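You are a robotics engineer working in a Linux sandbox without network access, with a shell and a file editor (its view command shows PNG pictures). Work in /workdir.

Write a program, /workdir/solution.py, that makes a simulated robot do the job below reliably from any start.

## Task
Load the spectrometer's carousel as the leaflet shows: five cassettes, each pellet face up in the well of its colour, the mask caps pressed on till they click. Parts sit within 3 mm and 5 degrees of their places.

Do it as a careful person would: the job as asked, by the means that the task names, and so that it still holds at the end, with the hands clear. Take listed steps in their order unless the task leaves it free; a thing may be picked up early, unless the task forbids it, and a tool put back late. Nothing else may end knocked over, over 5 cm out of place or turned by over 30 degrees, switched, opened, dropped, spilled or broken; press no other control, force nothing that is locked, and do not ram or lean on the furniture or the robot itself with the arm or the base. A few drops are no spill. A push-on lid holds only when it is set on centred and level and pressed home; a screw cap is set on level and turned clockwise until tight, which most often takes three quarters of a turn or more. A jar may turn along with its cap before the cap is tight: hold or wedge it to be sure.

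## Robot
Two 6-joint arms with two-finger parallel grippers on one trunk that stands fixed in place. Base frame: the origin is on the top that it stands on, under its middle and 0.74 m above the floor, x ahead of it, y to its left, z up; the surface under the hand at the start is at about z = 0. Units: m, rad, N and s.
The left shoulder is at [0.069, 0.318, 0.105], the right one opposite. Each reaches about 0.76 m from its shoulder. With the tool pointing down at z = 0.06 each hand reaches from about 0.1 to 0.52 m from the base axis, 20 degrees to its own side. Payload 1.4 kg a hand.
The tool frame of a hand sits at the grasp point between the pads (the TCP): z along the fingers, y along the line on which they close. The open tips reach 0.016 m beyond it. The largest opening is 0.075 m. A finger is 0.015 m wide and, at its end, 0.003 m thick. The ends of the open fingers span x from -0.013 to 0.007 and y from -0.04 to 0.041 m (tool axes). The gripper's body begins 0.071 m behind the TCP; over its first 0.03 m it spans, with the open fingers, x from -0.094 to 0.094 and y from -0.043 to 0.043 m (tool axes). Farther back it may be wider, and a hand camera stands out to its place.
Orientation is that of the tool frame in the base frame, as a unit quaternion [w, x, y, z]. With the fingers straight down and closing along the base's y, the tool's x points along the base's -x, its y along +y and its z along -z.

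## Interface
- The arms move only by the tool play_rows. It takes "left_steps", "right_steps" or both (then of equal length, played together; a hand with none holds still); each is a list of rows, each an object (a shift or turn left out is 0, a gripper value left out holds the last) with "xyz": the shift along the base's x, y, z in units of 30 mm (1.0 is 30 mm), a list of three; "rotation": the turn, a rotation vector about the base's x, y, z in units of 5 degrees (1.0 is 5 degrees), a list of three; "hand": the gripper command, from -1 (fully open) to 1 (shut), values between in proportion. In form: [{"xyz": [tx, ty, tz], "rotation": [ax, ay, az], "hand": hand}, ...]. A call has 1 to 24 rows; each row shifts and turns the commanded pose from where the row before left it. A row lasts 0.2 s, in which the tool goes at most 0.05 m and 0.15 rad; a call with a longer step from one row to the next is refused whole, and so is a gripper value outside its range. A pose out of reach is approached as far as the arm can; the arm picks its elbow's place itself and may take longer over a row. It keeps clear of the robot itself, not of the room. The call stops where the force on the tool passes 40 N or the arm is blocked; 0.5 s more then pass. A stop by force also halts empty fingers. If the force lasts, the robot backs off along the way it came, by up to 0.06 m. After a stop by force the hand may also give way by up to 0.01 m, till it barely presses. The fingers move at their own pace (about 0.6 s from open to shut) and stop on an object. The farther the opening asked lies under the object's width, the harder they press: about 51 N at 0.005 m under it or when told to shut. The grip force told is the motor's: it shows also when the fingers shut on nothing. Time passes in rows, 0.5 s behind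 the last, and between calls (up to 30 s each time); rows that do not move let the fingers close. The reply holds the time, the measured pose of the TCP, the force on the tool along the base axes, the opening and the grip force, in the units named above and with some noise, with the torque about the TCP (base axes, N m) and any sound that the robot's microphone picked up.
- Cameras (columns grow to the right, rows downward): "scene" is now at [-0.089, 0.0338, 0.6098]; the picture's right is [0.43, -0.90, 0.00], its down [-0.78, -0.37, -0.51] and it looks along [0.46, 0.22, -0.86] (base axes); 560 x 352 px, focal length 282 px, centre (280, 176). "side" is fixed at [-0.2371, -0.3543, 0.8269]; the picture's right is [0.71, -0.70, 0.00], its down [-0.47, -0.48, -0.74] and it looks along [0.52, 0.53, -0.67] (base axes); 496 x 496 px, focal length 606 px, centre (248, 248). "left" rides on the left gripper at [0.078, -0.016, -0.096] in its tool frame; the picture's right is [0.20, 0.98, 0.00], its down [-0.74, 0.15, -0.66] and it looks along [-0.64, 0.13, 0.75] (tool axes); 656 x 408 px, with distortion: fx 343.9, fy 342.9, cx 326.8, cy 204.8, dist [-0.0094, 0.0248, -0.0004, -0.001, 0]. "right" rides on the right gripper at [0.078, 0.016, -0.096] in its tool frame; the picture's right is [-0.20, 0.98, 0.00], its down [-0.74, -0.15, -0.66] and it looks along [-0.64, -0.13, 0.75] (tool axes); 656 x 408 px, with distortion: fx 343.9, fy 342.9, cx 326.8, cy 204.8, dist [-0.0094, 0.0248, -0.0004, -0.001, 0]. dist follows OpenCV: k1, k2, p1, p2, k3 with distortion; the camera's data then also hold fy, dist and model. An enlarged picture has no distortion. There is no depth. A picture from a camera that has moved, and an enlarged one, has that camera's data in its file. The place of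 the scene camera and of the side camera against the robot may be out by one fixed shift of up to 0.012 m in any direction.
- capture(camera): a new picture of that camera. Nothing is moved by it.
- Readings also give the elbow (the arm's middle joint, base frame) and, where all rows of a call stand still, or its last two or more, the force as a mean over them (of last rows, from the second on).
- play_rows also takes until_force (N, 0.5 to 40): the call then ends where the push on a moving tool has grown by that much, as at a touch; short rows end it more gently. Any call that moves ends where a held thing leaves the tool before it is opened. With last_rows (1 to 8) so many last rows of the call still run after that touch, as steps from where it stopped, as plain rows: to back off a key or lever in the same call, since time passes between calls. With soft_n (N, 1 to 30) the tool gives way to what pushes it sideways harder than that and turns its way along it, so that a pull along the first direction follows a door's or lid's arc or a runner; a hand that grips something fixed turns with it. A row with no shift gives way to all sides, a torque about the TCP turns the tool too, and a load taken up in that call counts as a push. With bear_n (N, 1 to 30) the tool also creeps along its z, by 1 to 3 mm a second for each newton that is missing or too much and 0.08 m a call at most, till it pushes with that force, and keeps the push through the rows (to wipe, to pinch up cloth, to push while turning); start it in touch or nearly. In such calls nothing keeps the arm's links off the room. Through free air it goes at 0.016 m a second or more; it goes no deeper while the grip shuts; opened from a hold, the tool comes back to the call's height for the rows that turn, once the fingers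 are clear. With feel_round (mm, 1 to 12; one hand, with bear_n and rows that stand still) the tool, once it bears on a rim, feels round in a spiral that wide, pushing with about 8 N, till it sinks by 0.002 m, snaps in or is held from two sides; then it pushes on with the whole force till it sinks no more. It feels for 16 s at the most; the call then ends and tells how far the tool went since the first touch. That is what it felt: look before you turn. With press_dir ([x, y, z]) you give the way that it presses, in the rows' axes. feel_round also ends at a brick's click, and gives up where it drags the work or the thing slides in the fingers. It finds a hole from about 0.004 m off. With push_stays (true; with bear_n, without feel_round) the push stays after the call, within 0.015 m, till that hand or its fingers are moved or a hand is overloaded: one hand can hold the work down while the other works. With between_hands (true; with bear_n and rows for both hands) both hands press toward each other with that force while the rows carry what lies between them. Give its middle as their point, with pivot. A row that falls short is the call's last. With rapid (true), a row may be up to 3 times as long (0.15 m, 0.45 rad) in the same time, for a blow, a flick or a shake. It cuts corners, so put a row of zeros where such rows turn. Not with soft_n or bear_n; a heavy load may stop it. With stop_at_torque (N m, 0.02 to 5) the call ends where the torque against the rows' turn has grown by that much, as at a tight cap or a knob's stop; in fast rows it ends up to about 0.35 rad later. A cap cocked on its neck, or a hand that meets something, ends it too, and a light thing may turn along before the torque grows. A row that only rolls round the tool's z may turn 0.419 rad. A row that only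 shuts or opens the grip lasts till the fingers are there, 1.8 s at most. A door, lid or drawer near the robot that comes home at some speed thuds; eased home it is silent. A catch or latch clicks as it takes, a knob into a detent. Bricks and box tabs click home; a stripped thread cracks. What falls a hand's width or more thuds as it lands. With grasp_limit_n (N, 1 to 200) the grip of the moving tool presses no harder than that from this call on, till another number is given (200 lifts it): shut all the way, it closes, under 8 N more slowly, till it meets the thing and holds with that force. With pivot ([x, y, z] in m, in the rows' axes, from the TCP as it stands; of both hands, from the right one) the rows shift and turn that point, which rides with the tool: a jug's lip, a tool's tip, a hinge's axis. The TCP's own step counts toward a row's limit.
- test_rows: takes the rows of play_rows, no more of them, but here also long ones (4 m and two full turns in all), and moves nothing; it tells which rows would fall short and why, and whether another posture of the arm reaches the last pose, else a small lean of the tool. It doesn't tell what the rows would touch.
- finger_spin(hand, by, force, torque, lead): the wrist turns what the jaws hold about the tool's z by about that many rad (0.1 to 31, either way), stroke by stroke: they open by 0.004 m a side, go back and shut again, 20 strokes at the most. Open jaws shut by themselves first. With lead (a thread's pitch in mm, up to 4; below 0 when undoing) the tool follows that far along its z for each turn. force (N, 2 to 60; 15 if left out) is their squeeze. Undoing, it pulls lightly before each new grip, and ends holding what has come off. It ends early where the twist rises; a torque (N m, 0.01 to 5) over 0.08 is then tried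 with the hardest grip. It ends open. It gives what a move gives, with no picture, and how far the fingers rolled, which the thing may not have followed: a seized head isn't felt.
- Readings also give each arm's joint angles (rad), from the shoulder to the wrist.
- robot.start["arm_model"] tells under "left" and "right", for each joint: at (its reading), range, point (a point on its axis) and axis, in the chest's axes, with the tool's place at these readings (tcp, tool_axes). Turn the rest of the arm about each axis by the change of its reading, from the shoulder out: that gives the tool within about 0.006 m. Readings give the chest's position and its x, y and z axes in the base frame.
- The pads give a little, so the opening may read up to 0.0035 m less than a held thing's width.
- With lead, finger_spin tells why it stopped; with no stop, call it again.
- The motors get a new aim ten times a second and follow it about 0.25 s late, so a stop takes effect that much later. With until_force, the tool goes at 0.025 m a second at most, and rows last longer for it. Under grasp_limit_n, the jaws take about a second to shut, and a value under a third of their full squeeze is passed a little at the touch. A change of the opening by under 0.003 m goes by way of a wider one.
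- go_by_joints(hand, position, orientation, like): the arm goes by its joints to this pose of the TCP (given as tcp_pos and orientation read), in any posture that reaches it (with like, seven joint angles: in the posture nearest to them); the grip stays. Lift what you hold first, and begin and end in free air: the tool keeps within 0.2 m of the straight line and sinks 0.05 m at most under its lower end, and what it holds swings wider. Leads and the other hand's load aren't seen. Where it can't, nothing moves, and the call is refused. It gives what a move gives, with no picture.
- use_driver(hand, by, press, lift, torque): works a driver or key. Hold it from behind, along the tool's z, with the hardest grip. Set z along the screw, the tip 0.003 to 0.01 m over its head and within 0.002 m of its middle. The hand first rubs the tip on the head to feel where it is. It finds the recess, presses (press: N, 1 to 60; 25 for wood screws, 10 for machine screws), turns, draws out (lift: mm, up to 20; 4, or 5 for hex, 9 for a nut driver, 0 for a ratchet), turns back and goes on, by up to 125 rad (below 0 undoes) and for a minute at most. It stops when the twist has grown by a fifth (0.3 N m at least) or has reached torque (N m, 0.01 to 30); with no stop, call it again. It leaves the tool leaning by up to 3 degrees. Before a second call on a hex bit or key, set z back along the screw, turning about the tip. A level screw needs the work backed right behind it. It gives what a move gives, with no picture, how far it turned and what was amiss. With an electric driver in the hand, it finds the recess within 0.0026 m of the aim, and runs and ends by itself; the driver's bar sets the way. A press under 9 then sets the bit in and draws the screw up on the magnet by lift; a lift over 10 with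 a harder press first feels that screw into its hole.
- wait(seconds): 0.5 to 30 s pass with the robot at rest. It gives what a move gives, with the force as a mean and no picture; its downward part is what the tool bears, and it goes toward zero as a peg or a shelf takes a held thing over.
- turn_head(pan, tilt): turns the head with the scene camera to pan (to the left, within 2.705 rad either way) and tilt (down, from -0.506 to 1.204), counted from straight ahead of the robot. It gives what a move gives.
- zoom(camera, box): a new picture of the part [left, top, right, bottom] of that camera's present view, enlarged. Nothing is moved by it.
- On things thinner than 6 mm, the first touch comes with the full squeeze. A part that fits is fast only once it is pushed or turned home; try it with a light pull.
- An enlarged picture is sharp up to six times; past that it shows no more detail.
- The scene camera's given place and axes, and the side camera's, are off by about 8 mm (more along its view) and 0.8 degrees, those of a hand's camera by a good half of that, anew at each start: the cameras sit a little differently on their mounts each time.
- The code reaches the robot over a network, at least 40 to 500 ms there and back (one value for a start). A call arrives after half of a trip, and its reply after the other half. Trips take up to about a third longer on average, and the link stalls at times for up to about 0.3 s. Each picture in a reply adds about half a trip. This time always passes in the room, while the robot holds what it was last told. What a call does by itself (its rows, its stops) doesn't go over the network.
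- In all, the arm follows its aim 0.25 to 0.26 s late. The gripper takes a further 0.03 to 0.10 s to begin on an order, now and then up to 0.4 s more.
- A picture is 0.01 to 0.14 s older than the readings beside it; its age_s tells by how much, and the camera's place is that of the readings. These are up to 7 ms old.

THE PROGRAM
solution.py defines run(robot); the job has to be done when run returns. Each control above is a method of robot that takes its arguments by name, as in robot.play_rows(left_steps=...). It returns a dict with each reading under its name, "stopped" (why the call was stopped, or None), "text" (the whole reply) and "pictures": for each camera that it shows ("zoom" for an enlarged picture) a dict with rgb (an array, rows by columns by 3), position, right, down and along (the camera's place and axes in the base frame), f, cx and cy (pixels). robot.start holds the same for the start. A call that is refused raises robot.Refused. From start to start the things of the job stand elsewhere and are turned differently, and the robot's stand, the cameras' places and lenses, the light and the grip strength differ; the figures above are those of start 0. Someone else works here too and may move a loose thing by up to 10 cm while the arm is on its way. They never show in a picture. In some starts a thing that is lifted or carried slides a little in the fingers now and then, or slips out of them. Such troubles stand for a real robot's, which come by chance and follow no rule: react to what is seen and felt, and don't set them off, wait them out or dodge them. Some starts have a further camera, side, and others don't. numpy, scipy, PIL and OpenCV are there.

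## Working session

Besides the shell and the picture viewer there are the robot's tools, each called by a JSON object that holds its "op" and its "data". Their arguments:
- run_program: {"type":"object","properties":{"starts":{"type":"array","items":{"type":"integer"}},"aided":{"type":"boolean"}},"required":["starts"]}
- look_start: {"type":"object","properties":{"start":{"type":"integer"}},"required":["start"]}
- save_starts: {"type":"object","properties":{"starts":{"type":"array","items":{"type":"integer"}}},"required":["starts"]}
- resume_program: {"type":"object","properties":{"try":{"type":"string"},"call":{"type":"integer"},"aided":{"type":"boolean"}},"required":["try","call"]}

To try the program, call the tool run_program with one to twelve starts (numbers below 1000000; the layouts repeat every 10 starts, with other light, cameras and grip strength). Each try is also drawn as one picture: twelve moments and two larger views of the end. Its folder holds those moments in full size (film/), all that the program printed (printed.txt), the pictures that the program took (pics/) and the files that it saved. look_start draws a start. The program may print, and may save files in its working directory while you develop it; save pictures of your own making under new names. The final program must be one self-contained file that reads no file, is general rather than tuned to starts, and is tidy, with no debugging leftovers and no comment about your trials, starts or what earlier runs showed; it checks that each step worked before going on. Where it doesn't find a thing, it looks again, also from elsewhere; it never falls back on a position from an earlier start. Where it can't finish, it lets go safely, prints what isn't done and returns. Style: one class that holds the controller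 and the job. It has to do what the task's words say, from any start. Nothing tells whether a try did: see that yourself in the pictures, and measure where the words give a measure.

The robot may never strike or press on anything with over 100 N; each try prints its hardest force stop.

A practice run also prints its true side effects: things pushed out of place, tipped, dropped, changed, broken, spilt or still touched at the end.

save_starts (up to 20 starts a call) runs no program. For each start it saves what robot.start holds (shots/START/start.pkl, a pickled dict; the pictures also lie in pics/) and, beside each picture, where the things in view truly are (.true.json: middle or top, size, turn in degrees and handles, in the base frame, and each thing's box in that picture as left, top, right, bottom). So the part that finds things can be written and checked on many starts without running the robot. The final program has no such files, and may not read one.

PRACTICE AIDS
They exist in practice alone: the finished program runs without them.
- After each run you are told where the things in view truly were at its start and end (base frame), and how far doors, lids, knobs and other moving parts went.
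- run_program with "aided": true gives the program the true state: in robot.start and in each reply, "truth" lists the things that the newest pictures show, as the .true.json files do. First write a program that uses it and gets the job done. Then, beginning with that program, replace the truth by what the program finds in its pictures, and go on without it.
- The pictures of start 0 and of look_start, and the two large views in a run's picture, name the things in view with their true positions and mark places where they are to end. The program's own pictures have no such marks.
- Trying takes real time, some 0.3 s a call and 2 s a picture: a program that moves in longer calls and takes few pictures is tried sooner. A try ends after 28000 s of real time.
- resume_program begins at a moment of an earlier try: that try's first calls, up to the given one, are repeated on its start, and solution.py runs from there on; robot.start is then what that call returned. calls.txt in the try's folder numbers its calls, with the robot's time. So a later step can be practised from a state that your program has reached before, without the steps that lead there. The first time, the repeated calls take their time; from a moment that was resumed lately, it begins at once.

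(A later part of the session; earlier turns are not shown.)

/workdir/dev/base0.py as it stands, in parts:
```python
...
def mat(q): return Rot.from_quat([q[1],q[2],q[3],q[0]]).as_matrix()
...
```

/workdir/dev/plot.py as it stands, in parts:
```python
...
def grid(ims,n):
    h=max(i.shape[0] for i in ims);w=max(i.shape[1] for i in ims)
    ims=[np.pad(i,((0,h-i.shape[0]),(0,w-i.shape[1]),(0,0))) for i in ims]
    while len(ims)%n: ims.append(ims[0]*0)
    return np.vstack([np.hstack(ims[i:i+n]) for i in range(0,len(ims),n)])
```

```bash
cd /workdir; cat dev/ba.py; cat dev/km.py
```

```text
import numpy as np, cv2, pickle, json, sys
from scipy.spatial.transform import Rotation as Rot
from scipy.optimize import least_squares
sys.path.insert(0,'/workdir/dev')
from plot import grid
np.set_printoptions(precision=2,suppress=True,linewidth=180)
# dims in mm
D=dict(b_ro=22.7,b_ri=20.8,b_h=32,b_R=26,b_sh=22,b_lo=2, s_R=19.5,s_h=39.4,s_ri=17.7,s_lo=2, p_r=15.8,p_h=11,p_R=16,p_cup=4,p_lo=1,
  c_R=27.5,c_h=31,c_ho=14.5,c_hi=13.3,c_hz=29.8,c_lo=1, w_R=33,w_c=29.5,w_r=27,w_h=25,w_cz=22.5,w_f=18,pcd=65,d_R=105,h_R=20,h_z=21,cx=325,cy=305,yaw=0)
def shape(k,D):
    g=lambda *n:[D[i] for i in n]
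    if k=='body':
        ro,ri,h,R,sh,lo=g('b_ro','b_ri','b_h','b_R','b_sh','b_lo')
        return [(ro,h),(ri,h),(R,sh),(R,lo)],[(R,lo,sh)],[(0,0),(R-lo,0),(R,lo),(R,sh),(23.2,sh),(23.6,h-4),(ro,h),(ri,h),(20.2,h-3),(20.2,3),(0,3)]
    if k=='sup':
        R,h,ri,lo=g('s_R','s_h','s_ri','s_lo')
        return [(R,h),(ri,h),(R,lo)],[(R,lo,h)],[(0,0),(R-lo,0),(R,lo),(R,h),(ri,h),(ri-1,h-3),(0,h-3)]
    if k=='pel':
        r,h,R,cup,lo=g('p_r','p_h','p_R','p_cup','p_lo')
        return [(r,h),(r,cup),(R,lo)],[(r,cup,h)],[(0,0),(R-lo,0),(R,lo),(r,cup),(r,h),(0,h)]
    if k=='cap':
        R,h,ho,hi,hz,lo=g('c_R','c_h','c_ho','c_hi','c_hz','c_lo')
        return [(R,h),(ho,h),(hi,hz),(R,lo)],[(R,lo,h)],[(24,0),(R-lo,0),(R,lo),(R,h),(ho,h),(hi,hz),(hi,hz-.2),(24,hz-.2)]
    if k=='ring':
        R,c,r,h,cz,f=g('w_R','w_c','w_r','w_h','w_cz','w_f')
        return [(R,h),(c,h),(r,cz),(r,f),(R,f)],[],[(r,f),(R,f),(R,h),(c,h),(r,cz)]
    if k=='disc':
        R,f=g('d_R','w_f'); return [(R,f)],[],[(0,0),(1,0),(0,1)]
    if k=='hub':
        R,f=g('h_R','h_z'); return [(R,f)],[],[(0,0),(1,0),(0,1)]
class View:
    def __init__(s,pic):
        s.pic=pic; s.R=np.array([pic['right'],pic['down'],pic['along']]).T; s.R=Rot.from_matrix(s.R).as_matrix(); s.p=np.array(pic['position'])*1e3
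        s.R0,s.p0=s.R.copy(),s.p.copy()
        lab=cv2.cvtColor(pic['rgb'].astype(np.float32)/255,cv2.COLOR_RGB2Lab)*np.float32([1,1,1])
        s.im=cv2.GaussianBlur(lab,(0,0),.7); s.h,s.w=lab.shape[:2]
        gx=cv2.Sobel(cv2.GaussianBlur(lab,(0,0),1.5),-1,1,0)/8; gy=cv2.Sobel(cv2.GaussianBlur(lab,(0,0),1.5),-1,0,1)/8
        s.J=np.dstack([(gx*gx).sum(2),(gx*gy).sum(2),(gy*gy).sum(2)])
        s.mask=np.zeros((s.h,s.w),np.uint8)
    def proj(s,P,R=None,p=None):
        R=s.R if R is None else R; p=s.p if p is None else p
        c=(P-p)@R; x,y=c[...,0]/c[...,2],c[...,1]/c[...,2]; pic=s.pic
        if 'dist' in pic:
            k1,k2,p1,p2,k3=pic['dist']; r2=np.minimum(x*x+y*y,2); d=1+k1*r2+k2*r2*r2
            x,y=x*d+2*p1*x*y+p2*(r2+2*x*x),y*d+p1*(r2+2*y*y)+2*p2*x*y
        return np.stack([pic['cx']+OFF+pic['f']*x,pic['cy']+OFF+pic.get('fy',pic['f'])*y],-1)
OFF=-.5
def objs(D,things):
    O=list(things)
    for i in range(5):
        a=D['yaw']/100+i*2*np.pi/5; O.append(('ring',np.array([D['cx']+D['pcd']*np.cos(a),D['cy']+D['pcd']*np.sin(a),0])))
    return O+[('disc',np.array([D['cx'],D['cy'],0])),('hub',np.array([D['cx'],D['cy'],0]))]
N=48
def pts(k,c,D,cam):
    E,S,_=shape(k,D); n=N*(3 if k=='disc' else 1); a=np.arange(n)*2*np.pi/n; u=np.stack([np.cos(a),np.sin(a),0*a],1); t=np.stack([-np.sin(a),np.cos(a),0*a],1)
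    P=[c+u*r+[0,0,z] for r,z in E]; T=[t]*len(E); I=[np.full(n,i) for i in range(len(E))]
    d=cam-c; b=np.arctan2(d[1],d[0])
    for r,z0,z1 in S:
        for sg in (-1,1):
            e=b+sg*np.arccos(min(1,r/np.hypot(d[0],d[1]))); zz=np.linspace(z0+1,z1-1,8)
            P.append(c+np.stack([r*np.cos(e)+0*zz,r*np.sin(e)+0*zz,zz],1)); T.append(np.tile([0,0,1.],(8,1))); I.append(np.full(8,9))
    return np.vstack(P),np.vstack(T),np.concatenate(I)
def visible(v,P,O,D,me):
    d=v.p-P; L=np.linalg.norm(d,axis=1); d=d/L[:,None]; ok=np.ones(len(P),bool)
    for j,(k,c) in enumerate(O):
        if k in('disc','hub'): continue
        prof=np.array(shape(k,D)[2]); m=np.zeros((450,400),np.uint8); cv2.fillPoly(m,[np.int32(prof*10)],1)
        if j==me: m=cv2.erode(m,np.ones((5,5),np.uint8)); t=np.arange(1,80,1.)[None]
        else: t=np.maximum(((c+[0,0,15]-P)*d).sum(1)[:,None]+np.arange(-45,45,1.5),1); m=cv2.dilate(m,np.ones((15,15),np.uint8))
        Q=P[:,None]+d[:,None]*t[...,None]-c; r=np.hypot(Q[...,0],Q[...,1])*10; z=Q[...,2]*10
        ins=(r<399)&(z>=0)&(z<449); ok&=~(m[np.clip(z,0,449).astype(int),np.clip(r,0,399).astype(int)]*ins).any(1)
    return ok
def fingers(v,e):
    h=e['cam']; R=Rot.from_quat(np.roll(e['r'][h+'_orientation'],-1)).as_matrix(); p=np.array(e['r'][h+'_tcp_pos'])*1e3; o=e['r'][h+'_opening']*500
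    for sg in(-1,1):
        F=np.array([[11,o-4,20],[-15,o-4,20],[11,o+7,20],[-15,o+7,20],[11,o-4,-65],[11,o+34,-55],[-100,o-4,-60],[-100,o+30,-60]])*[1,sg,1]
        cv2.fillConvexPoly(v.mask,cv2.convexHull(np.int32(v.proj(p+F@R.T,v.R0,v.p0))),1)
    F=np.array([[5,y,-62] for y in(-60,60)]+[[-100,y,-62] for y in(-60,60)]+[[5,y,-80] for y in(-60,60)])
    cv2.fillConvexPoly(v.mask,cv2.convexHull(np.int32(v.proj(p+F@R.T,v.R0,v.p0))),1)
def samples(v,O,D,margin=3):
    out=[]
    for j,(k,c) in enumerate(O):
        cc=(c-v.p)@v.R
        if cc[2]<30 or np.linalg.norm(cc)>v.far: continue
        P,T,I=pts(k,c,D,v.p); u=v.proj(P); ok=(u[:,0]>margin)&(u[:,0]<v.w-margin)&(u[:,1]>margin)&(u[:,1]<v.h-margin)&(((P-v.p)@v.R)[:,2]>20)
        if not ok.any(): continue
        ok&=visible(v,P,O,D,j); ui=np.int32(np.clip(u,0,[v.w-1,v.h-1])); ok&=v.mask[ui[:,1],ui[:,0]]==0
        t=v.proj(P+T*.1)-u; n=np.stack([-t[:,1],t[:,0]],1); n/=np.linalg.norm(n,axis=1)[:,None]+1e-12
        if ok.sum()>5: out.append((j,np.nonzero(ok)[0],u[ok],n[ok],I[ok]))
    return out
def coarse(v,O,D,rad):
    S=samples(v,O,D); 
    if not S: return
    u=np.vstack([s[2] for s in S]); n=np.vstack([s[3] for s in S]); P=np.vstack([pts(*O[s[0]],D,v.p)[0][s[1]] for s in S])
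    st=max(1,len(u)//400); u,n,P=u[::st],n[::st],P[::st]
    def sc(X):
        out=[]
        for w in X:
            R=v.R@Rot.from_rotvec(w[:3]).as_matrix(); q=v.proj(P,R,v.p+v.R@w[3:]); ok=(q[:,0]>0)&(q[:,0]<v.w-1)&(q[:,1]>0)&(q[:,1]<v.h-1)
            qi=np.int32(np.clip(q+.5,0,[v.w-1,v.h-1])); J=v.J[qi[:,1],qi[:,0]]
            g=np.sqrt(np.maximum(J[:,0]*n[:,0]**2+2*J[:,1]*n[:,0]*n[:,1]+J[:,2]*n[:,1]**2,0)); gt=np.sqrt(np.maximum(J[:,0]+J[:,2]-g*g,0))
            out.append((ok*(v.mask[qi[:,1],qi[:,0]]==0)*np.tanh(np.maximum(g-2*gt,0)/1.5)).sum())
        return np.array(out)
    rng=np.random.default_rng(0); s=np.array([.04,.04,.03,5,5,5])*rad; X=rng.normal(size=(3000,6))*s
    for it in range(14):
        f=sc(X); B=X[np.argsort(-f)[:30]]; s=s*.75
        X=np.vstack([B,B[rng.integers(0,30,600)]+rng.normal(size=(600,6))*s*.4*rng.random((600,1))])
    w=B[0]; v.p=v.p+v.R@w[3:]; v.R=v.R@Rot.from_rotvec(w[:3]).as_matrix()
def match(v,O,D,w):
    out=[]
    for j,idx,u,n,I in samples(v,O,D):
        t=np.arange(-w-1,w+1.01,.5); q=(u[:,None]+n[:,None]*t[:,None]).astype(np.float32)
        pr=cv2.remap(v.im,q[...,0],q[...,1],cv2.INTER_LINEAR,borderMode=cv2.BORDER_REPLICATE); g=np.linalg.norm(pr[:,2:]-pr[:,:-2],axis=2); t=t[1:-1]
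        pk=(g[:,1:-1]>=g[:,2:])&(g[:,1:-1]>g[:,:-2]); s=np.where(pk,np.sqrt(g[:,1:-1])*np.exp(-.5*(t[1:-1]/(w*.6))**2),0); k=s.argmax(1)+1; i=np.arange(len(k))
        a,b,c=g[i,k-1],g[i,k],g[i,k+1]; d=t[k]+.25*(a-c)/np.minimum(a-2*b+c,-1e-6); ok=(s.max(1)>0)&(b>.8)
        out.append((j,idx[ok],(u+n*d[:,None])[ok],n[ok],np.minimum(b[ok]/4,1)**.5,I[ok]))
    return out
def resid(v,M,O,D,R,p):
    return np.concatenate([((v.proj(pts(*O[j],D,p)[0][idx],R,p)-q)*n).sum(1)*w for j,idx,q,n,w,I in M]) if M else np.zeros(0)
def refine(v,O,D,ws):
    for w in ws:
        M=match(v,O,D,w)
        f=lambda x:np.concatenate([resid(v,M,O,D,v.R@Rot.from_rotvec(x[:3]/200).as_matrix(),v.p+x[3:]),x*.2])
        x=least_squares(f,np.zeros(6),loss='cauchy',f_scale=w/3,max_nfev=8).x
        v.R=v.R@Rot.from_rotvec(x[:3]/200).as_matrix(); v.p=v.p+x[3:]
def draw(v,O,D,k=2):
    im=cv2.resize(np.ascontiguousarray(v.pic['rgb'][:,:,::-1]),None,fx=k,fy=k,interpolation=cv2.INTER_CUBIC)
    for j,idx,u,n,I in samples(v,O,D):
        for a in u: cv2.circle(im,(int((a[0]+.5)*k),int((a[1]+.5)*k)),1,(0,255,255),-1)
    return im
def things0():
    K={'cassette body':'body','pellet support':'sup','mask cap':'cap'}
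    return [(K.get(t['name'],'pel'),np.array([t['centre'][0]*1e3,t['centre'][1]*1e3,0])) for t in json.load(open('/workdir/shots/0/pics/000_side.true.json'))['things']]
from ba import *
import base0 as B
V,D,T=pickle.load(open('ba2.pkl','rb'))
V=[v for i,v in enumerate(V) if v.parent==i and v.far>0]
data=[]
for v in V:
    r=v.e['r']; p=np.array(r['left_tcp_pos']); R=B.mat(r['left_orientation']); a=B.ik('left',p,R); q=B.canon('left',r['left_joint angles'])
    data.append((a,R.T@(v.p0/1e3-p),R.T@v.R0,v.p/1e3,v.R,B.ik('left',*v.e['cmd']['left'])))
print(np.array([d[1]*1e3 for d in data])[:3], np.array([1e3*(d[0]-B.canon('left',v.e['r']['left_joint angles'])) for d,v in zip(data,V)]).std(0))
cp=np.mean([d[1] for d in data],0); cR=Rot.from_matrix([d[2] for d in data]).mean().as_matrix()
def grav(a):
    s2=np.sin(a[1]); s3=np.sin(a[1]+a[2]-.24); s4=np.sin(a[1]+a[2]+a[3])
    t4=.12*.9*s4; t3=t4+.252*1.6*s3; t2=t3+.264*2.9*s2
    return np.array([0,t2,t3,t4,0,0])*9.8

def model(x,a,c):
    p,R=B.fk('left',a+x[6:12]/200+np.r_[0,x[12:15],0,0]/1000*grav(a)+x[21:27]/1000*np.tanh((c-a)/.004))
    Rb=Rot.from_rotvec(x[18:21]/200).as_matrix(); b=np.array([.06,.3,0])
    return b+Rb@(p+R@(cp+x[3:6]/1e3)-b)+x[15:18]/1e3,Rb@R@Rot.from_rotvec(x[:3]/200).as_matrix()@cR
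def res(x):
    o=[]
    for a,_,_,pt,Rt,c in data:
        p,R=model(x,a,c); o.append(np.r_[(p-pt)*1e3,Rot.from_matrix(R@Rt.T).as_rotvec()*200])
    return np.array(o)
b=[*range(12),*range(15,21)]
for name,idx in [('base+off',b),('+flex',range(21)),('+play',range(27))]:
    idx=list(idx)
    def f(y): x=np.zeros(27); x[idx]=y; return np.r_[res(x).ravel(),y*.05]
    y=least_squares(f,np.zeros(len(idx)),loss='soft_l1').x; x=np.zeros(27); x[idx]=y
    print(name,res(x).std(0),'\n cam',x[:6],'off',x[6:12],'flex',x[12:15],'base',x[15:21],'play',x[21:])
```

View /workdir/start0/pics/000_scene.png

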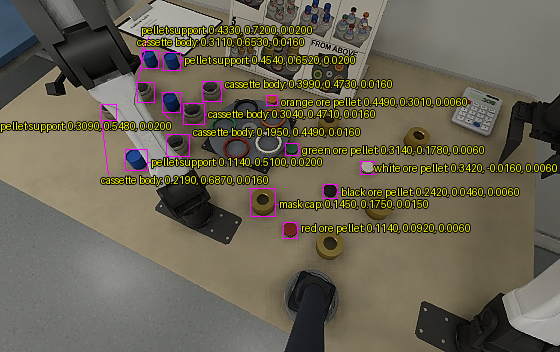

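View /workdir/start0/pics/000_side.png

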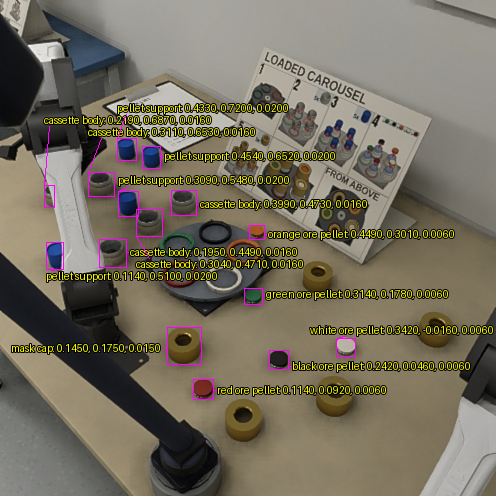

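```bash
cd /workdir; ls runs/002_start0 runs/002_start0/pics runs/006_start0/pics; cat dev/plot.py; cat dev/e3.py; cat runs/006_start0/calls.txt | head -20; cat shots/0/pics/000_side.true.json | head -40
```

```text
runs/002_start0:
calls.txt
film
film.png
pics
printed.txt
solution.py
z_body.png
z_cap.png
z_car.png
z_l1.png
z_l2.png
z_l3.png
z_leaf.png
z_pel.png
z_scar.png

runs/002_start0/pics:
000_left.json
000_left.png
000_right.json
000_right.png
000_scene.json
000_scene.png
000_side.json
000_side.png
001_zoom.json
001_zoom.png
002_zoom.json
002_zoom.png
003_zoom.json
003_zoom.png
004_zoom.json
004_zoom.png
005_zoom.json
005_zoom.png
006_zoom.json
006_zoom.png
007_zoom.json
007_zoom.png
008_zoom.json
008_zoom.png
009_zoom.json
009_zoom.png
010_left.json
010_left.png

runs/006_start0/pics:
000_left.json
000_left.png
000_right.json
000_right.png
000_scene.json
000_scene.png
000_side.json
000_side.png
006_left.json
006_left.png
007_zoom.json
007_zoom.png
012_left.json
012_left.png
013_zoom.json
013_zoom.png
019_left.json
019_left.png
020_zoom.json
020_zoom.png
026_left.json
026_left.png
027_zoom.json
027_zoom.png
033_left.json
033_left.png
039_left.json
039_left.png
045_left.json
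045_left.png
046_zoom.json
046_zoom.png
052_left.json
052_left.png
053_zoom.json
053_zoom.png
058_left.json
058_left.png
059_zoom.json
059_zoom.png
065_left.json
065_left.png
066_zoom.json
066_zoom.png
072_left.json
072_left.png
073_zoom.json
073_zoom.png
079_left.json
079_left.png
080_zoom.json
080_zoom.png
import cv2,numpy as np
def plot(series,w=620,h=220,title='',xy=False):
    im=np.full((h,w,3),255,np.uint8)
    if not xy: series=[(np.arange(len(s)),np.asarray(s)) for s in series]
    xs=np.concatenate([s[0] for s in series]);ys=np.concatenate([s[1] for s in series])
    x0,x1,y0,y1=xs.min(),xs.max()+1e-9,ys.min(),ys.max()+1e-9
    f=lambda x,y:(int(45+(x-x0)/(x1-x0)*(w-55)),int(h-20-(y-y0)/(y1-y0)*(h-35)))
    for y in np.linspace(y0,y1,5):
        cv2.line(im,f(x0,y),f(x1,y),(225,225,225)); cv2.putText(im,'%.3g'%y,(0,f(x0,y)[1]+4),0,.38,(0,0,0))
    for x in np.linspace(x0,x1,6): cv2.putText(im,'%.3g'%x,(f(x,y0)[0]-15,h-4),0,.38,(0,0,0))
    for s,c in zip(series,[(255,0,0),(0,0,255),(0,160,0),(200,0,200),(0,160,200),(0,0,0)]*9):
        P=[f(a,b) for a,b in zip(*s)]
        for u,v in zip(P,P[1:]): cv2.line(im,u,v,c,1,cv2.LINE_AA)
        for u in P: cv2.circle(im,u,2,c,-1)
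    cv2.putText(im,title,(50,12),0,.45,(0,0,0)); return im
def grid(ims,n):
    h=max(i.shape[0] for i in ims);w=max(i.shape[1] for i in ims)
    ims=[np.pad(i,((0,h-i.shape[0]),(0,w-i.shape[1]),(0,0))) for i in ims]
    while len(ims)%n: ims.append(ims[0]*0)
    return np.vstack([np.hstack(ims[i:i+n]) for i in range(0,len(ims),n)])
def run(robot):
    x=X(robot); h='left'
    for name,c,size,views in [('body',(.304,.471,.016),.05,[(-.25,0,.07),(0.1,0.02,.07)]),('sup',(.309,.548,.02),.04,[(-.05,-.02,.07)]),('ring',(.325,.305,.02),.2,[(-.3,.03,.1),(.3,.0,.12),(.65,.05,.09),(0,.04,.13)]),
         ('pel',(.242,.046,.006),.035,[(0,0,.05),(.3,0.02,.03)]),('cap',(.145,.175,.015),.055,[(0,-.03,.07)]),('cap',(.262,-.084,.015),.055,[(.6,.06,.06),(.3,.04,.06)])]:
        c=np.array(c); az=np.arctan2(c[1]-.3,c[0]-.06)
        for tilt,back,z in views:
            p=c+rz(az)@[-back,0,0]; p[2]=z
            a=ik(h,p,tool(az,tilt))
            if a is None: print('no',name,tilt); continue
            hop(x,h,a); x.r=robot.wait(seconds=.5)
            pic=x.shot(h,tag=name)
            u=proj(pic,c); s=pic['f']*size/np.linalg.norm(c-pic['position'])*.9
            if name=='ring':
                u=proj(pic,(.262,.305,.02)); s=pic['f']*.06/np.linalg.norm(c-pic['position'])
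            b=[max(0,u[0]-1.6*s),max(0,u[1]-s),min(656,u[0]+1.6*s),min(408,u[1]+s)]
            if b[3]>b[1]+20: x.shot(h,b,tag=name+'z')
            x.save()
1 1.2 s play_rows
2 3.0 s play_rows
3 4.2 s play_rows
4 5.3 s wait
5 5.4 s capture
6 5.5 s zoom
7 6.6 s play_rows
8 7.8 s play_rows
9 8.8 s play_rows
10 9.8 s wait
11 9.9 s capture
12 10.1 s zoom
13 11.1 s play_rows
14 12.5 s play_rows
15 13.5 s play_rows
16 14.6 s wait
17 14.7 s capture
18 14.8 s zoom
19 15.9 s play_rows
20 18.1 s play_rows
{"time_s": 0.0, "things": [{"name": "cassette body", "centre": [0.195, 0.449, 0.016], "size": [0.052, 0.052, 0.032], "yaw": 84.0, "tilt": 0, "foot_top_z": [0.0, 0.032], "box": [99, 239, 126, 267]}, {"name": "pellet support", "centre": [0.309, 0.548, 0.02], "size": [0.039, 0.039, 0.039], "yaw": -110.0, "tilt": 0, "foot_top_z": [0.0, 0.039], "box": [118, 191, 138, 216]}, {"name": "red ore pellet", "centre": [0.114, 0.092, 0.006], "size": [0.032, 0.032, 0.011], "yaw": -127.0, "tilt": 0, "foot_top_z": [0.0, 0.011], "box": [193, 379, 213, 399]}, {"name": "cassette body", "centre": [0.311, 0.653, 0.016], "size": [0.052, 0.052, 0.032], "yaw": -99.0, "tilt": 0, "foot_top_z": [0.0, 0.032], "box": [88, 172, 114, 196]}, {"name": "pellet support", "centre": [0.454, 0.652, 0.02], "size": [0.039, 0.039, 0.039], "yaw": -24.0, "tilt": 0, "foot_top_z": [0.0, 0.039], "box": [142, 146, 160, 168]}, {"name": "white ore pellet", "centre": [0.342, -0.016, 0.006], "size": [0.032, 0.032, 0.011], "yaw": -166.0, "tilt": 0, "foot_top_z": [0.0, 0.011], "box": [336, 338, 355, 356]}, {"name": "cassette body", "centre": [0.219, 0.687, 0.016], "size": [0.052, 0.052, 0.032], "yaw": -163.0, "tilt": 0, "foot_top_z": [0.0, 0.032], "box": [44, 185, 54, 207]}, {"name": "pellet support", "centre": [0.114, 0.51, 0.02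], "size": [0.039, 0.039, 0.039], "yaw": 167.0, "tilt": 0, "foot_top_z": [0.0, 0.039], "box": [46, 242, 63, 269]}, {"name": "orange ore pellet", "centre": [0.449, 0.301, 0.006], "size": [0.032, 0.032, 0.011], "yaw": -168.0, "tilt": 0, "foot_top_z": [0.0, 0.011], "box": [249, 225, 264, 239]}, {"name": "cassette body", "centre": [0.304, 0.471, 0.016], "size": [0.052, 0.052, 0.032], "yaw": -119.0, "tilt": 0, "foot_top_z": [0.0, 0.032], "box": [136, 209, 162, 236]}, {"name": "pellet support", "centre": [0.433, 0.72, 0.02], "size": [0.039, 0.039, 0.039], "yaw": 152.0, "tilt": 0, "foot_top_z": [0.0, 0.039], "box": [117, 138, 136, 160]}, {"name": "black ore pellet", "centre": [0.242, 0.046, 0.006], "size": [0.032, 0.032, 0.011], "yaw": 112.0, "tilt": 0, "foot_top_z": [0.0, 0.011], "box": [269, 350, 288, 369]}, {"name": "cassette body", "centre": [0.399, 0.473, 0.016], "size": [0.052, 0.052, 0.032], "yaw": 77.0, "tilt": 0, "foot_top_z": [0.0, 0.032], "box": [171, 190, 196, 215]}, {"name": "pellet support", "centre": [0.281, 0.769, 0.02], "size": [0.039, 0.039, 0.039], "yaw": 156.0, "tilt": 0, "foot_top_z": [0.0, 0.039]}, {"name": "green ore pellet", "centre": [0.314, 0.178, 0.006], "size": [0.032, 0.032, 0.011], "yaw": 65.0, "tilt": 0, "foot_top_z": [0.0, 0.011], "box": [244, 288, 262, 304]}, {"name": "mask cap", "centre": [0.145, 0.175, 0.015], "size": [0.055, 0.055, 0.031], "yaw": 150.0, "tilt": 0, "foot_top_z": [0.0, 0.031], "box": [167, 327, 201, 364]}]}
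```

View /workdir/runs/002_start0/z_leaf.png

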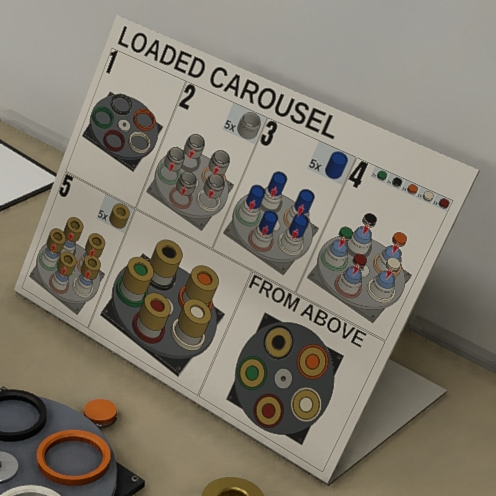

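```bash
cd /workdir; python3 -c "
import cv2,sys
sys.path.insert(0,'dev')
from plot import grid
P='runs/006_start0/pics/'
ims=[cv2.imread(P+n+'.png') for n in ['006_left','012_left','019_left','026_left','033_left','039_left','052_left','065_left','079_left']]
cv2.imwrite('m.png',grid(ims,3))
ims=[cv2.imread('shots/%d/pics/000_scene.png'%i) for i in range(10)]
cv2.imwrite('s.png',grid(ims,3))
"
```

```text
(no output)
```

View /workdir/m.png

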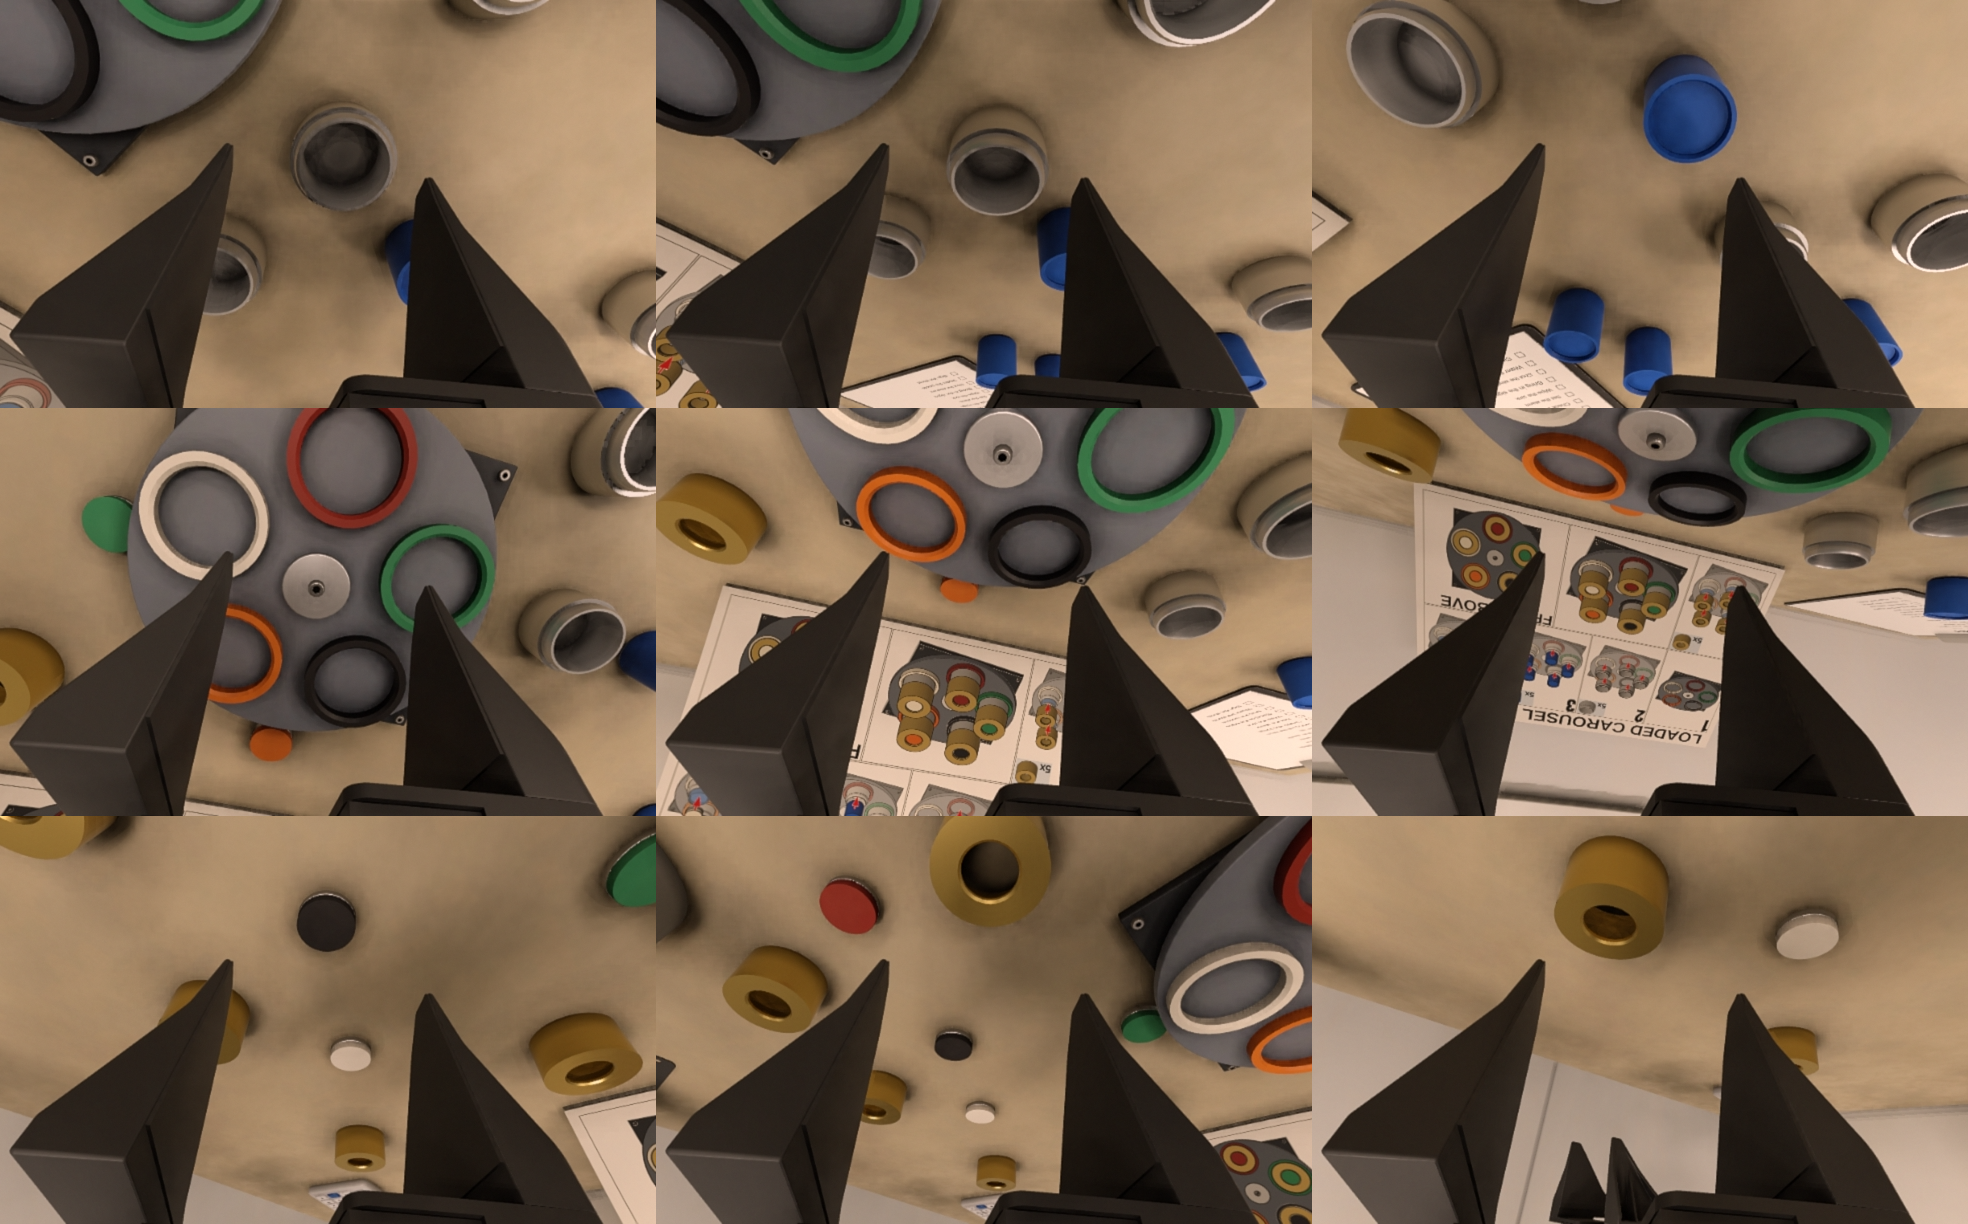

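View /workdir/s.png

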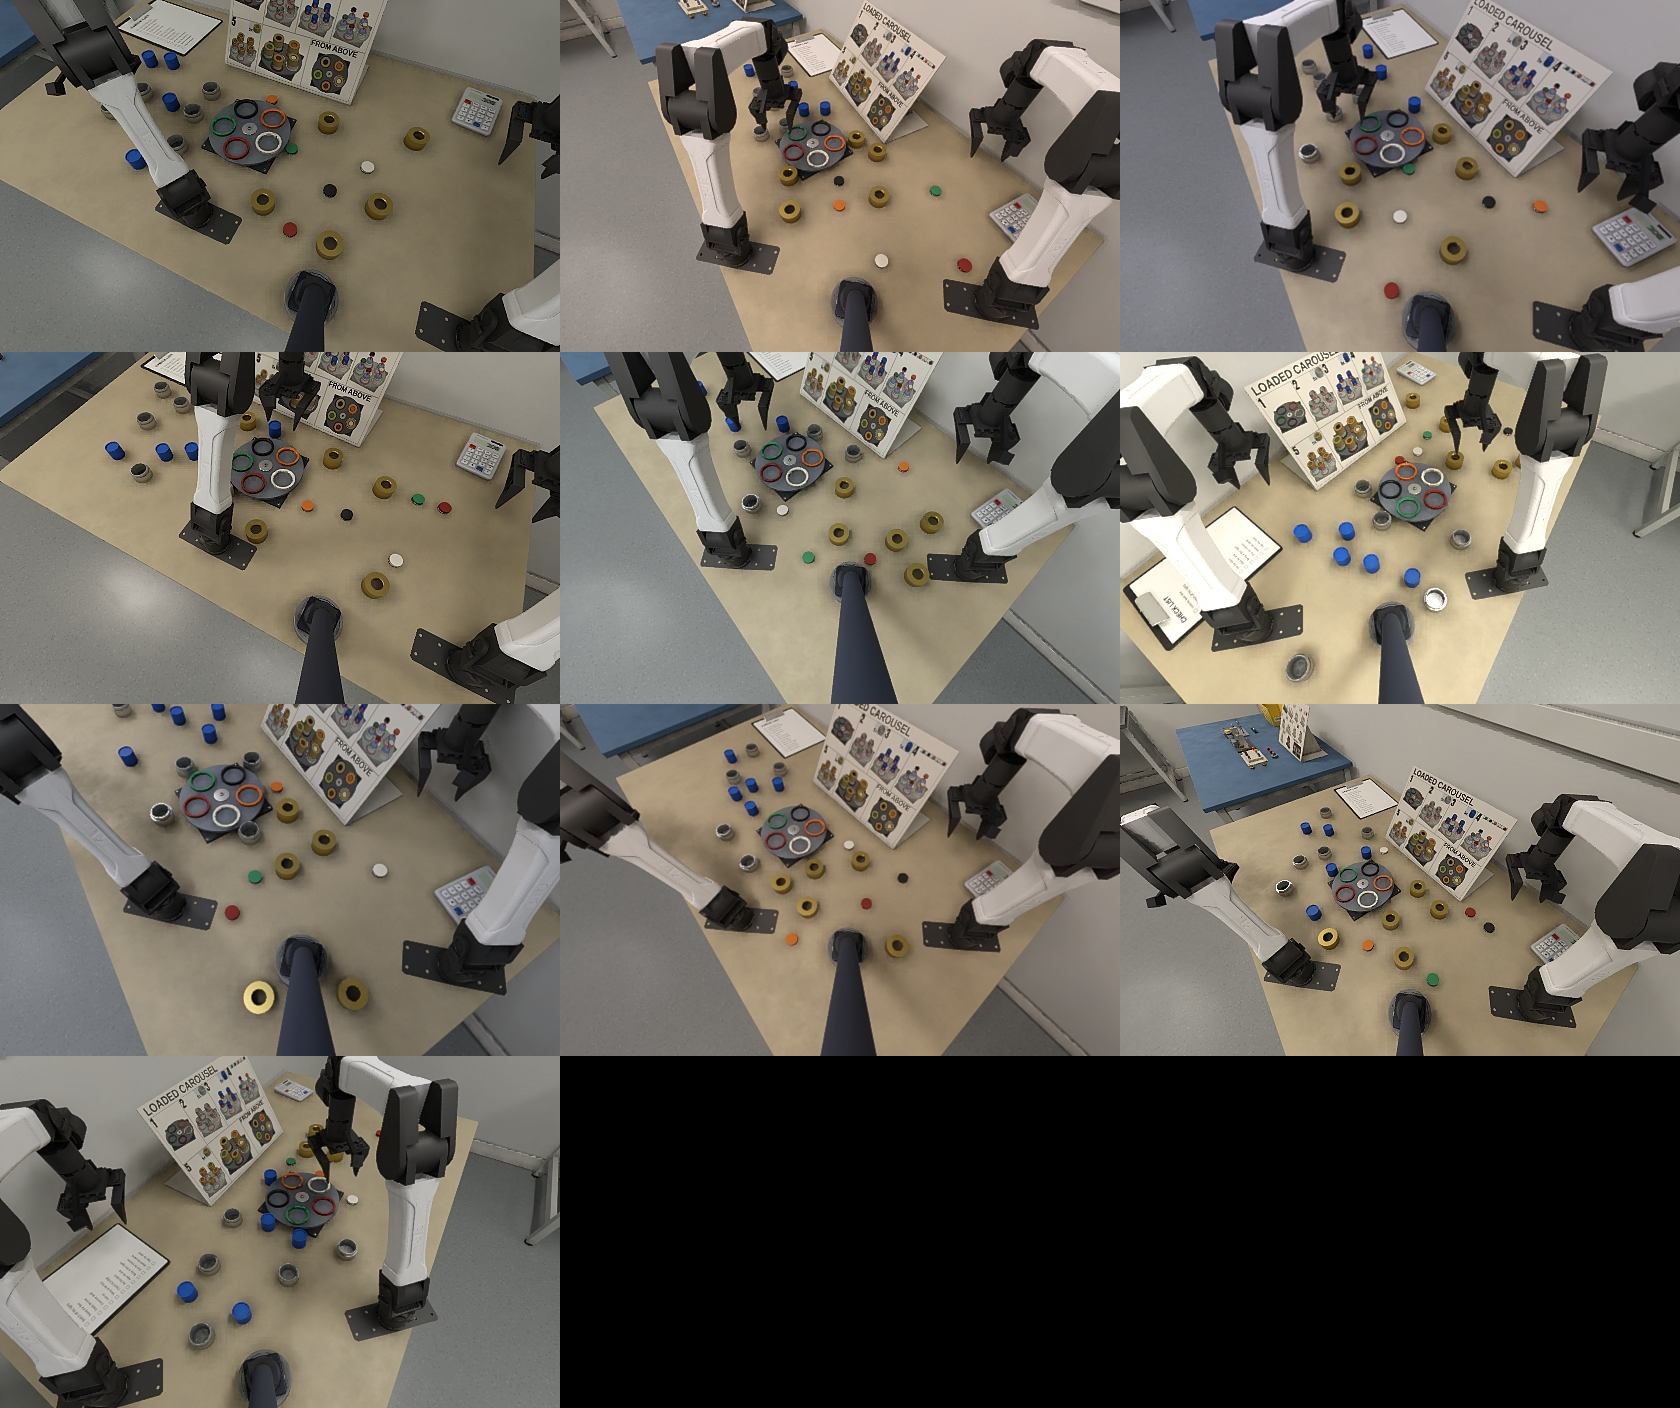

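```bash
cd /workdir; cat dev/e2.py; cat dev/tq.py; python3 -c "
import pickle,numpy as np
r=pickle.load(open('runs/004_start0/rec.pkl','rb')); print(type(r),len(r)); print(r[0])
for i in range(20):
    s=pickle.load(open('shots/%d/start.pkl'%i,'rb'))
    import sys; sys.path.insert(0,'dev'); from base0 import *
    o=[]
    for h in('left','right'):
        p=s['pictures'][h]; R=mat(s[h+'_orientation']); o+=[np.round(R.T@(np.array(p['position'])-s[h+'_tcp_pos'])*1e3,1),np.round(R.T@p['along'],3),round(p['f'],1)]
    print(i,*o, np.round(s['pictures']['scene']['position'],3), s['head pan, tilt'])
print(s['pictures']['left'].keys())
"
```

```text
def tool(az,tilt,roll=0): return rz(az)@ry(np.pi-tilt)@rz(roll)
def run(robot):
    x=X(robot); h='left'; rec=[]
    x.joints(h,ik(h,np.array([.25,.55,.16]),tool(.9,.35)))
    rng=np.random.default_rng(0)
    for base in [ik(h,np.array([.40,.2,.14]),tool(-.3,.35)), ik(h,np.array([.26,.2,.14]),tool(-.4,.2)), ik(h,np.array([.52,.56,.16]),tool(.5,.8))]:
        x.joints(h,base)
        a=base.copy()
        sg=np.array([1,-1,1,-1,1,1.])
        seq=[1]*10+[-1]*20+[1]*20+[-3]*6+[3]*6+[-10,10,-10,5,0,0]
        for k in seq:
            a=a+sg*k*np.array([.003,.004,.004,.006,.006,.006])
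            x.rows(h,[fk(h,a)]); rec.append((a.copy(),x.q(h),x.pose(h),x.r['clock'],x.r[h+'_ft_force']))
    pickle.dump(rec,open('rec.pkl','wb'))
    c=np.array([.325,.305,0])
    for p,az,tilt,roll in [((.27,.3,.12),0,0,0),((.27,.3,.10),0,-.3,0),((.3,.3,.15),0,.3,0),((.32,.25,.12),0,0.1,-1.2),((.32,.36,.12),0,0.1,1.2),((.22,.3,.14),0,-.5,0),
                           ((.28,.45,.10),.6,0,0),((.28,.45,.07),.6,0.2,0),((.36,.46,.07),.5,0.2,0),((.26,.62,.1),1.,0.2,0),((.38,.64,.08),.8,.6,0),((.2,.44,.1),.7,-.3,0),
                           ((.22,.08,.08),-.9,0,0),((.15,.17,.08),-.9,-.2,0),((.12,.12,.06),-1.2,0,0),((.3,.05,.08),-.8,.3,0),((.3,.18,.06),-.5,.0,0)]:
        a=ik(h,np.array(p),tool(az,tilt,roll))
        if a is None: print('no ik',p); continue
        up=ik(h,*x.cmd[h]); up[1]-=.15; x.joints(h,up)
        up=a.copy(); up[1]-=.15; x.joints(h,up)
        x.joints(h,a); x.r=robot.wait(seconds=.5)
        x.shot(h,tag='cal')
    x.save()
import pickle,numpy as np
from base0 import *
np.set_printoptions(precision=2,suppress=True,linewidth=180)
L=pickle.load(open('/workdir/runs/004_start0/log.pkl','rb'))+pickle.load(open('/workdir/runs/006_start0/log.pkl','rb'))[:14:2]
def jac(h,a):
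    p,R=fk(h,a); J=np.zeros((6,6))
    for j in range(6):
        b=a.copy(); b[j]+=1e-5; p2,R2=fk(h,b); J[:3,j]=(p2-p)/1e-5; J[3:,j]=Rot.from_matrix(R2@R.T).as_rotvec()/1e-5
    return J
E=[];Tq=[];A=[]
for e in L:
    r=e['r']; q=canon('left',r['left_joint angles']); c=ik('left',*e['cmd']['left'])
    if abs(c-q).max()>.05: continue
    E.append(c-q); Tq.append(jac('left',q).T@np.r_[r['left_ft_force'],r['left_torque']]); A.append((fk('left',q)[0]-r['left_tcp_pos'])*1e3)
E=np.array(E);Tq=np.array(Tq); print(np.mean(A,0),np.std(A,0))
for j in range(6):
    k,b=np.polyfit(E[:,j],Tq[:,j],1); print(j,k,b,(Tq[:,j]-k*E[:,j]-b).std(), Tq[:,j].std())
print(np.c_[E*1e3,Tq])
<class 'list'> 204
(array([-0.28240527,  0.15405099,  1.59697657,  1.03459939,  0.01100435,
        0.01971001]), array([-0.278     ,  0.145     ,  1.609     ,  1.052     ,  0.00879633,
        0.012     ]), (array([0.3937, 0.2036, 0.139 ]), array([[-0.90474021,  0.28744982,  0.31435291],
       [ 0.2703057 ,  0.95778909, -0.09785139],
       [-0.32921115, -0.0035587 , -0.94424962]])), 6.3, [-4.2, 1.4, -2.8])
0 [ 77.7 -16.2 -96.1] [-0.644  0.135  0.753] 343.9 [ 77.7  16.2 -96.6] [-0.644 -0.132  0.753] 343.9 [-0.089  0.034  0.61 ] [0.445, 1.038]
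1 [ 78.5 -16.8 -96.3] [-0.643  0.133  0.754] 343.9 [ 78.1  15.6 -96.7] [-0.643 -0.134  0.754] 343.9 [-0.078  0.016  0.615] [0.187, 0.972]
2 [ 78.8 -16.7 -96.3] [-0.642  0.134  0.755] 343.9 [ 78.9  15.6 -96.6] [-0.643 -0.133  0.754] 343.9 [-0.078  0.021  0.616] [0.255, 0.963]
3 [ 78.9 -15.6 -96.2] [-0.642  0.133  0.755] 343.9 [ 78.8  16.2 -96.8] [-0.643 -0.133  0.754] 343.9 [-0.096  0.033  0.604] [0.482, 1.117]
4 [ 79.  -16.6 -96.2] [-0.643  0.133  0.754] 343.9 [ 79.1  15.6 -96.1] [-0.642 -0.133  0.755] 343.9 [-0.094  0.004  0.6  ] [0.066, 1.18]
5 [ 78.7 -16.1 -96.1] [-0.643  0.133  0.754] 343.9 [ 79.1  16.5 -96.6] [-0.644 -0.133  0.753] 343.9 [-0.084 -0.014  0.608] [-0.187, 1.056]
6 [ 78.9 -17.  -95.8] [-0.644  0.132  0.754] 343.9 [ 78.2  15.7 -96.6] [-0.642 -0.134  0.755] 343.9 [-0.091  0.014  0.603] [0.206, 1.134]
7 [ 79.2 -17.3 -95.3] [-0.641  0.132  0.756] 343.9 [ 77.8  15.6 -96.5] [-0.642 -0.133  0.755] 343.9 [-0.089  0.006  0.603] [0.082, 1.126]
8 [ 78.3 -15.4 -96.3] [-0.644  0.133  0.753] 343.9 [ 78.2  16.8 -96.6] [-0.644 -0.133  0.754] 343.9 [-0.07   0.012  0.622] [0.131, 0.89]
9 [ 78.7 -17.1 -96.3] [-0.643  0.134  0.754] 343.9 [ 78.6  15.8 -96.7] [-0.643 -0.133  0.754] 343.9 [-0.076 -0.02   0.618] [-0.237, 0.937]
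10 [ 77.6 -16.4 -96.1] [-0.644  0.136  0.753] 343.9 [ 77.5  16.5 -96.8] [-0.645 -0.131  0.753] 343.9 [-0.088  0.04   0.614] [0.501, 0.99]
11 [ 78.8 -16.5 -96.2] [-0.643  0.135  0.754] 343.9 [ 78.8  16.1 -96.4] [-0.643 -0.133  0.754] 343.9 [-0.082  0.008  0.61 ] [0.105, 1.037]
12 [ 77.7 -15.7 -96.3] [-0.642  0.133  0.755] 343.9 [ 77.9  16.5 -96.7] [-0.642 -0.134  0.755] 343.9 [-0.077  0.016  0.615] [0.187, 0.97]
13 [ 79.1 -16.2 -96. ] [-0.644  0.134  0.753] 343.9 [ 78.8  16.1 -96.5] [-0.644 -0.133  0.753] 343.9 [-0.095  0.04   0.608] [0.559, 1.066]
14 [ 78.1 -16.6 -96.2] [-0.644  0.133  0.753] 343.9 [ 77.8  15.9 -96.9] [-0.643 -0.132  0.754] 343.9 [-0.091  0.014  0.603] [0.208, 1.133]
15 [ 78.3 -17.1 -96.2] [-0.643  0.133  0.754] 343.9 [ 77.7  15.4 -96.6] [-0.644 -0.134  0.753] 343.9 [-0.085 -0.008  0.607] [-0.103, 1.077]
16 [ 78.  -17.  -96.2] [-0.643  0.132  0.754] 343.9 [ 77.5  15.5 -96.8] [-0.643 -0.135  0.754] 343.9 [-0.092  0.013  0.602] [0.192, 1.15]
17 [ 78.9 -15.9 -96.2] [-0.642  0.134  0.755] 343.9 [ 79.   16.3 -96.6] [-0.641 -0.13   0.756] 343.9 [-0.092  0.009  0.601] [0.127, 1.154]
18 [ 78.9 -16.6 -95.9] [-0.644  0.131  0.754] 343.9 [ 78.8  15.8 -96.6] [-0.643 -0.135  0.754] 343.9 [-0.08   0.019  0.613] [0.236, 1.0]
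19 [ 78.7 -16.2 -96.2] [-0.642  0.135  0.755] 343.9 [ 78.9  16.2 -96.4] [-0.644 -0.133  0.753] 343.9 [-0.074 -0.022  0.621] [-0.251, 0.906]
dict_keys(['position', 'right', 'down', 'along', 'f', 'cx', 'cy', 'fy', 'dist', 'model', 'age_s', 'rgb'])
```

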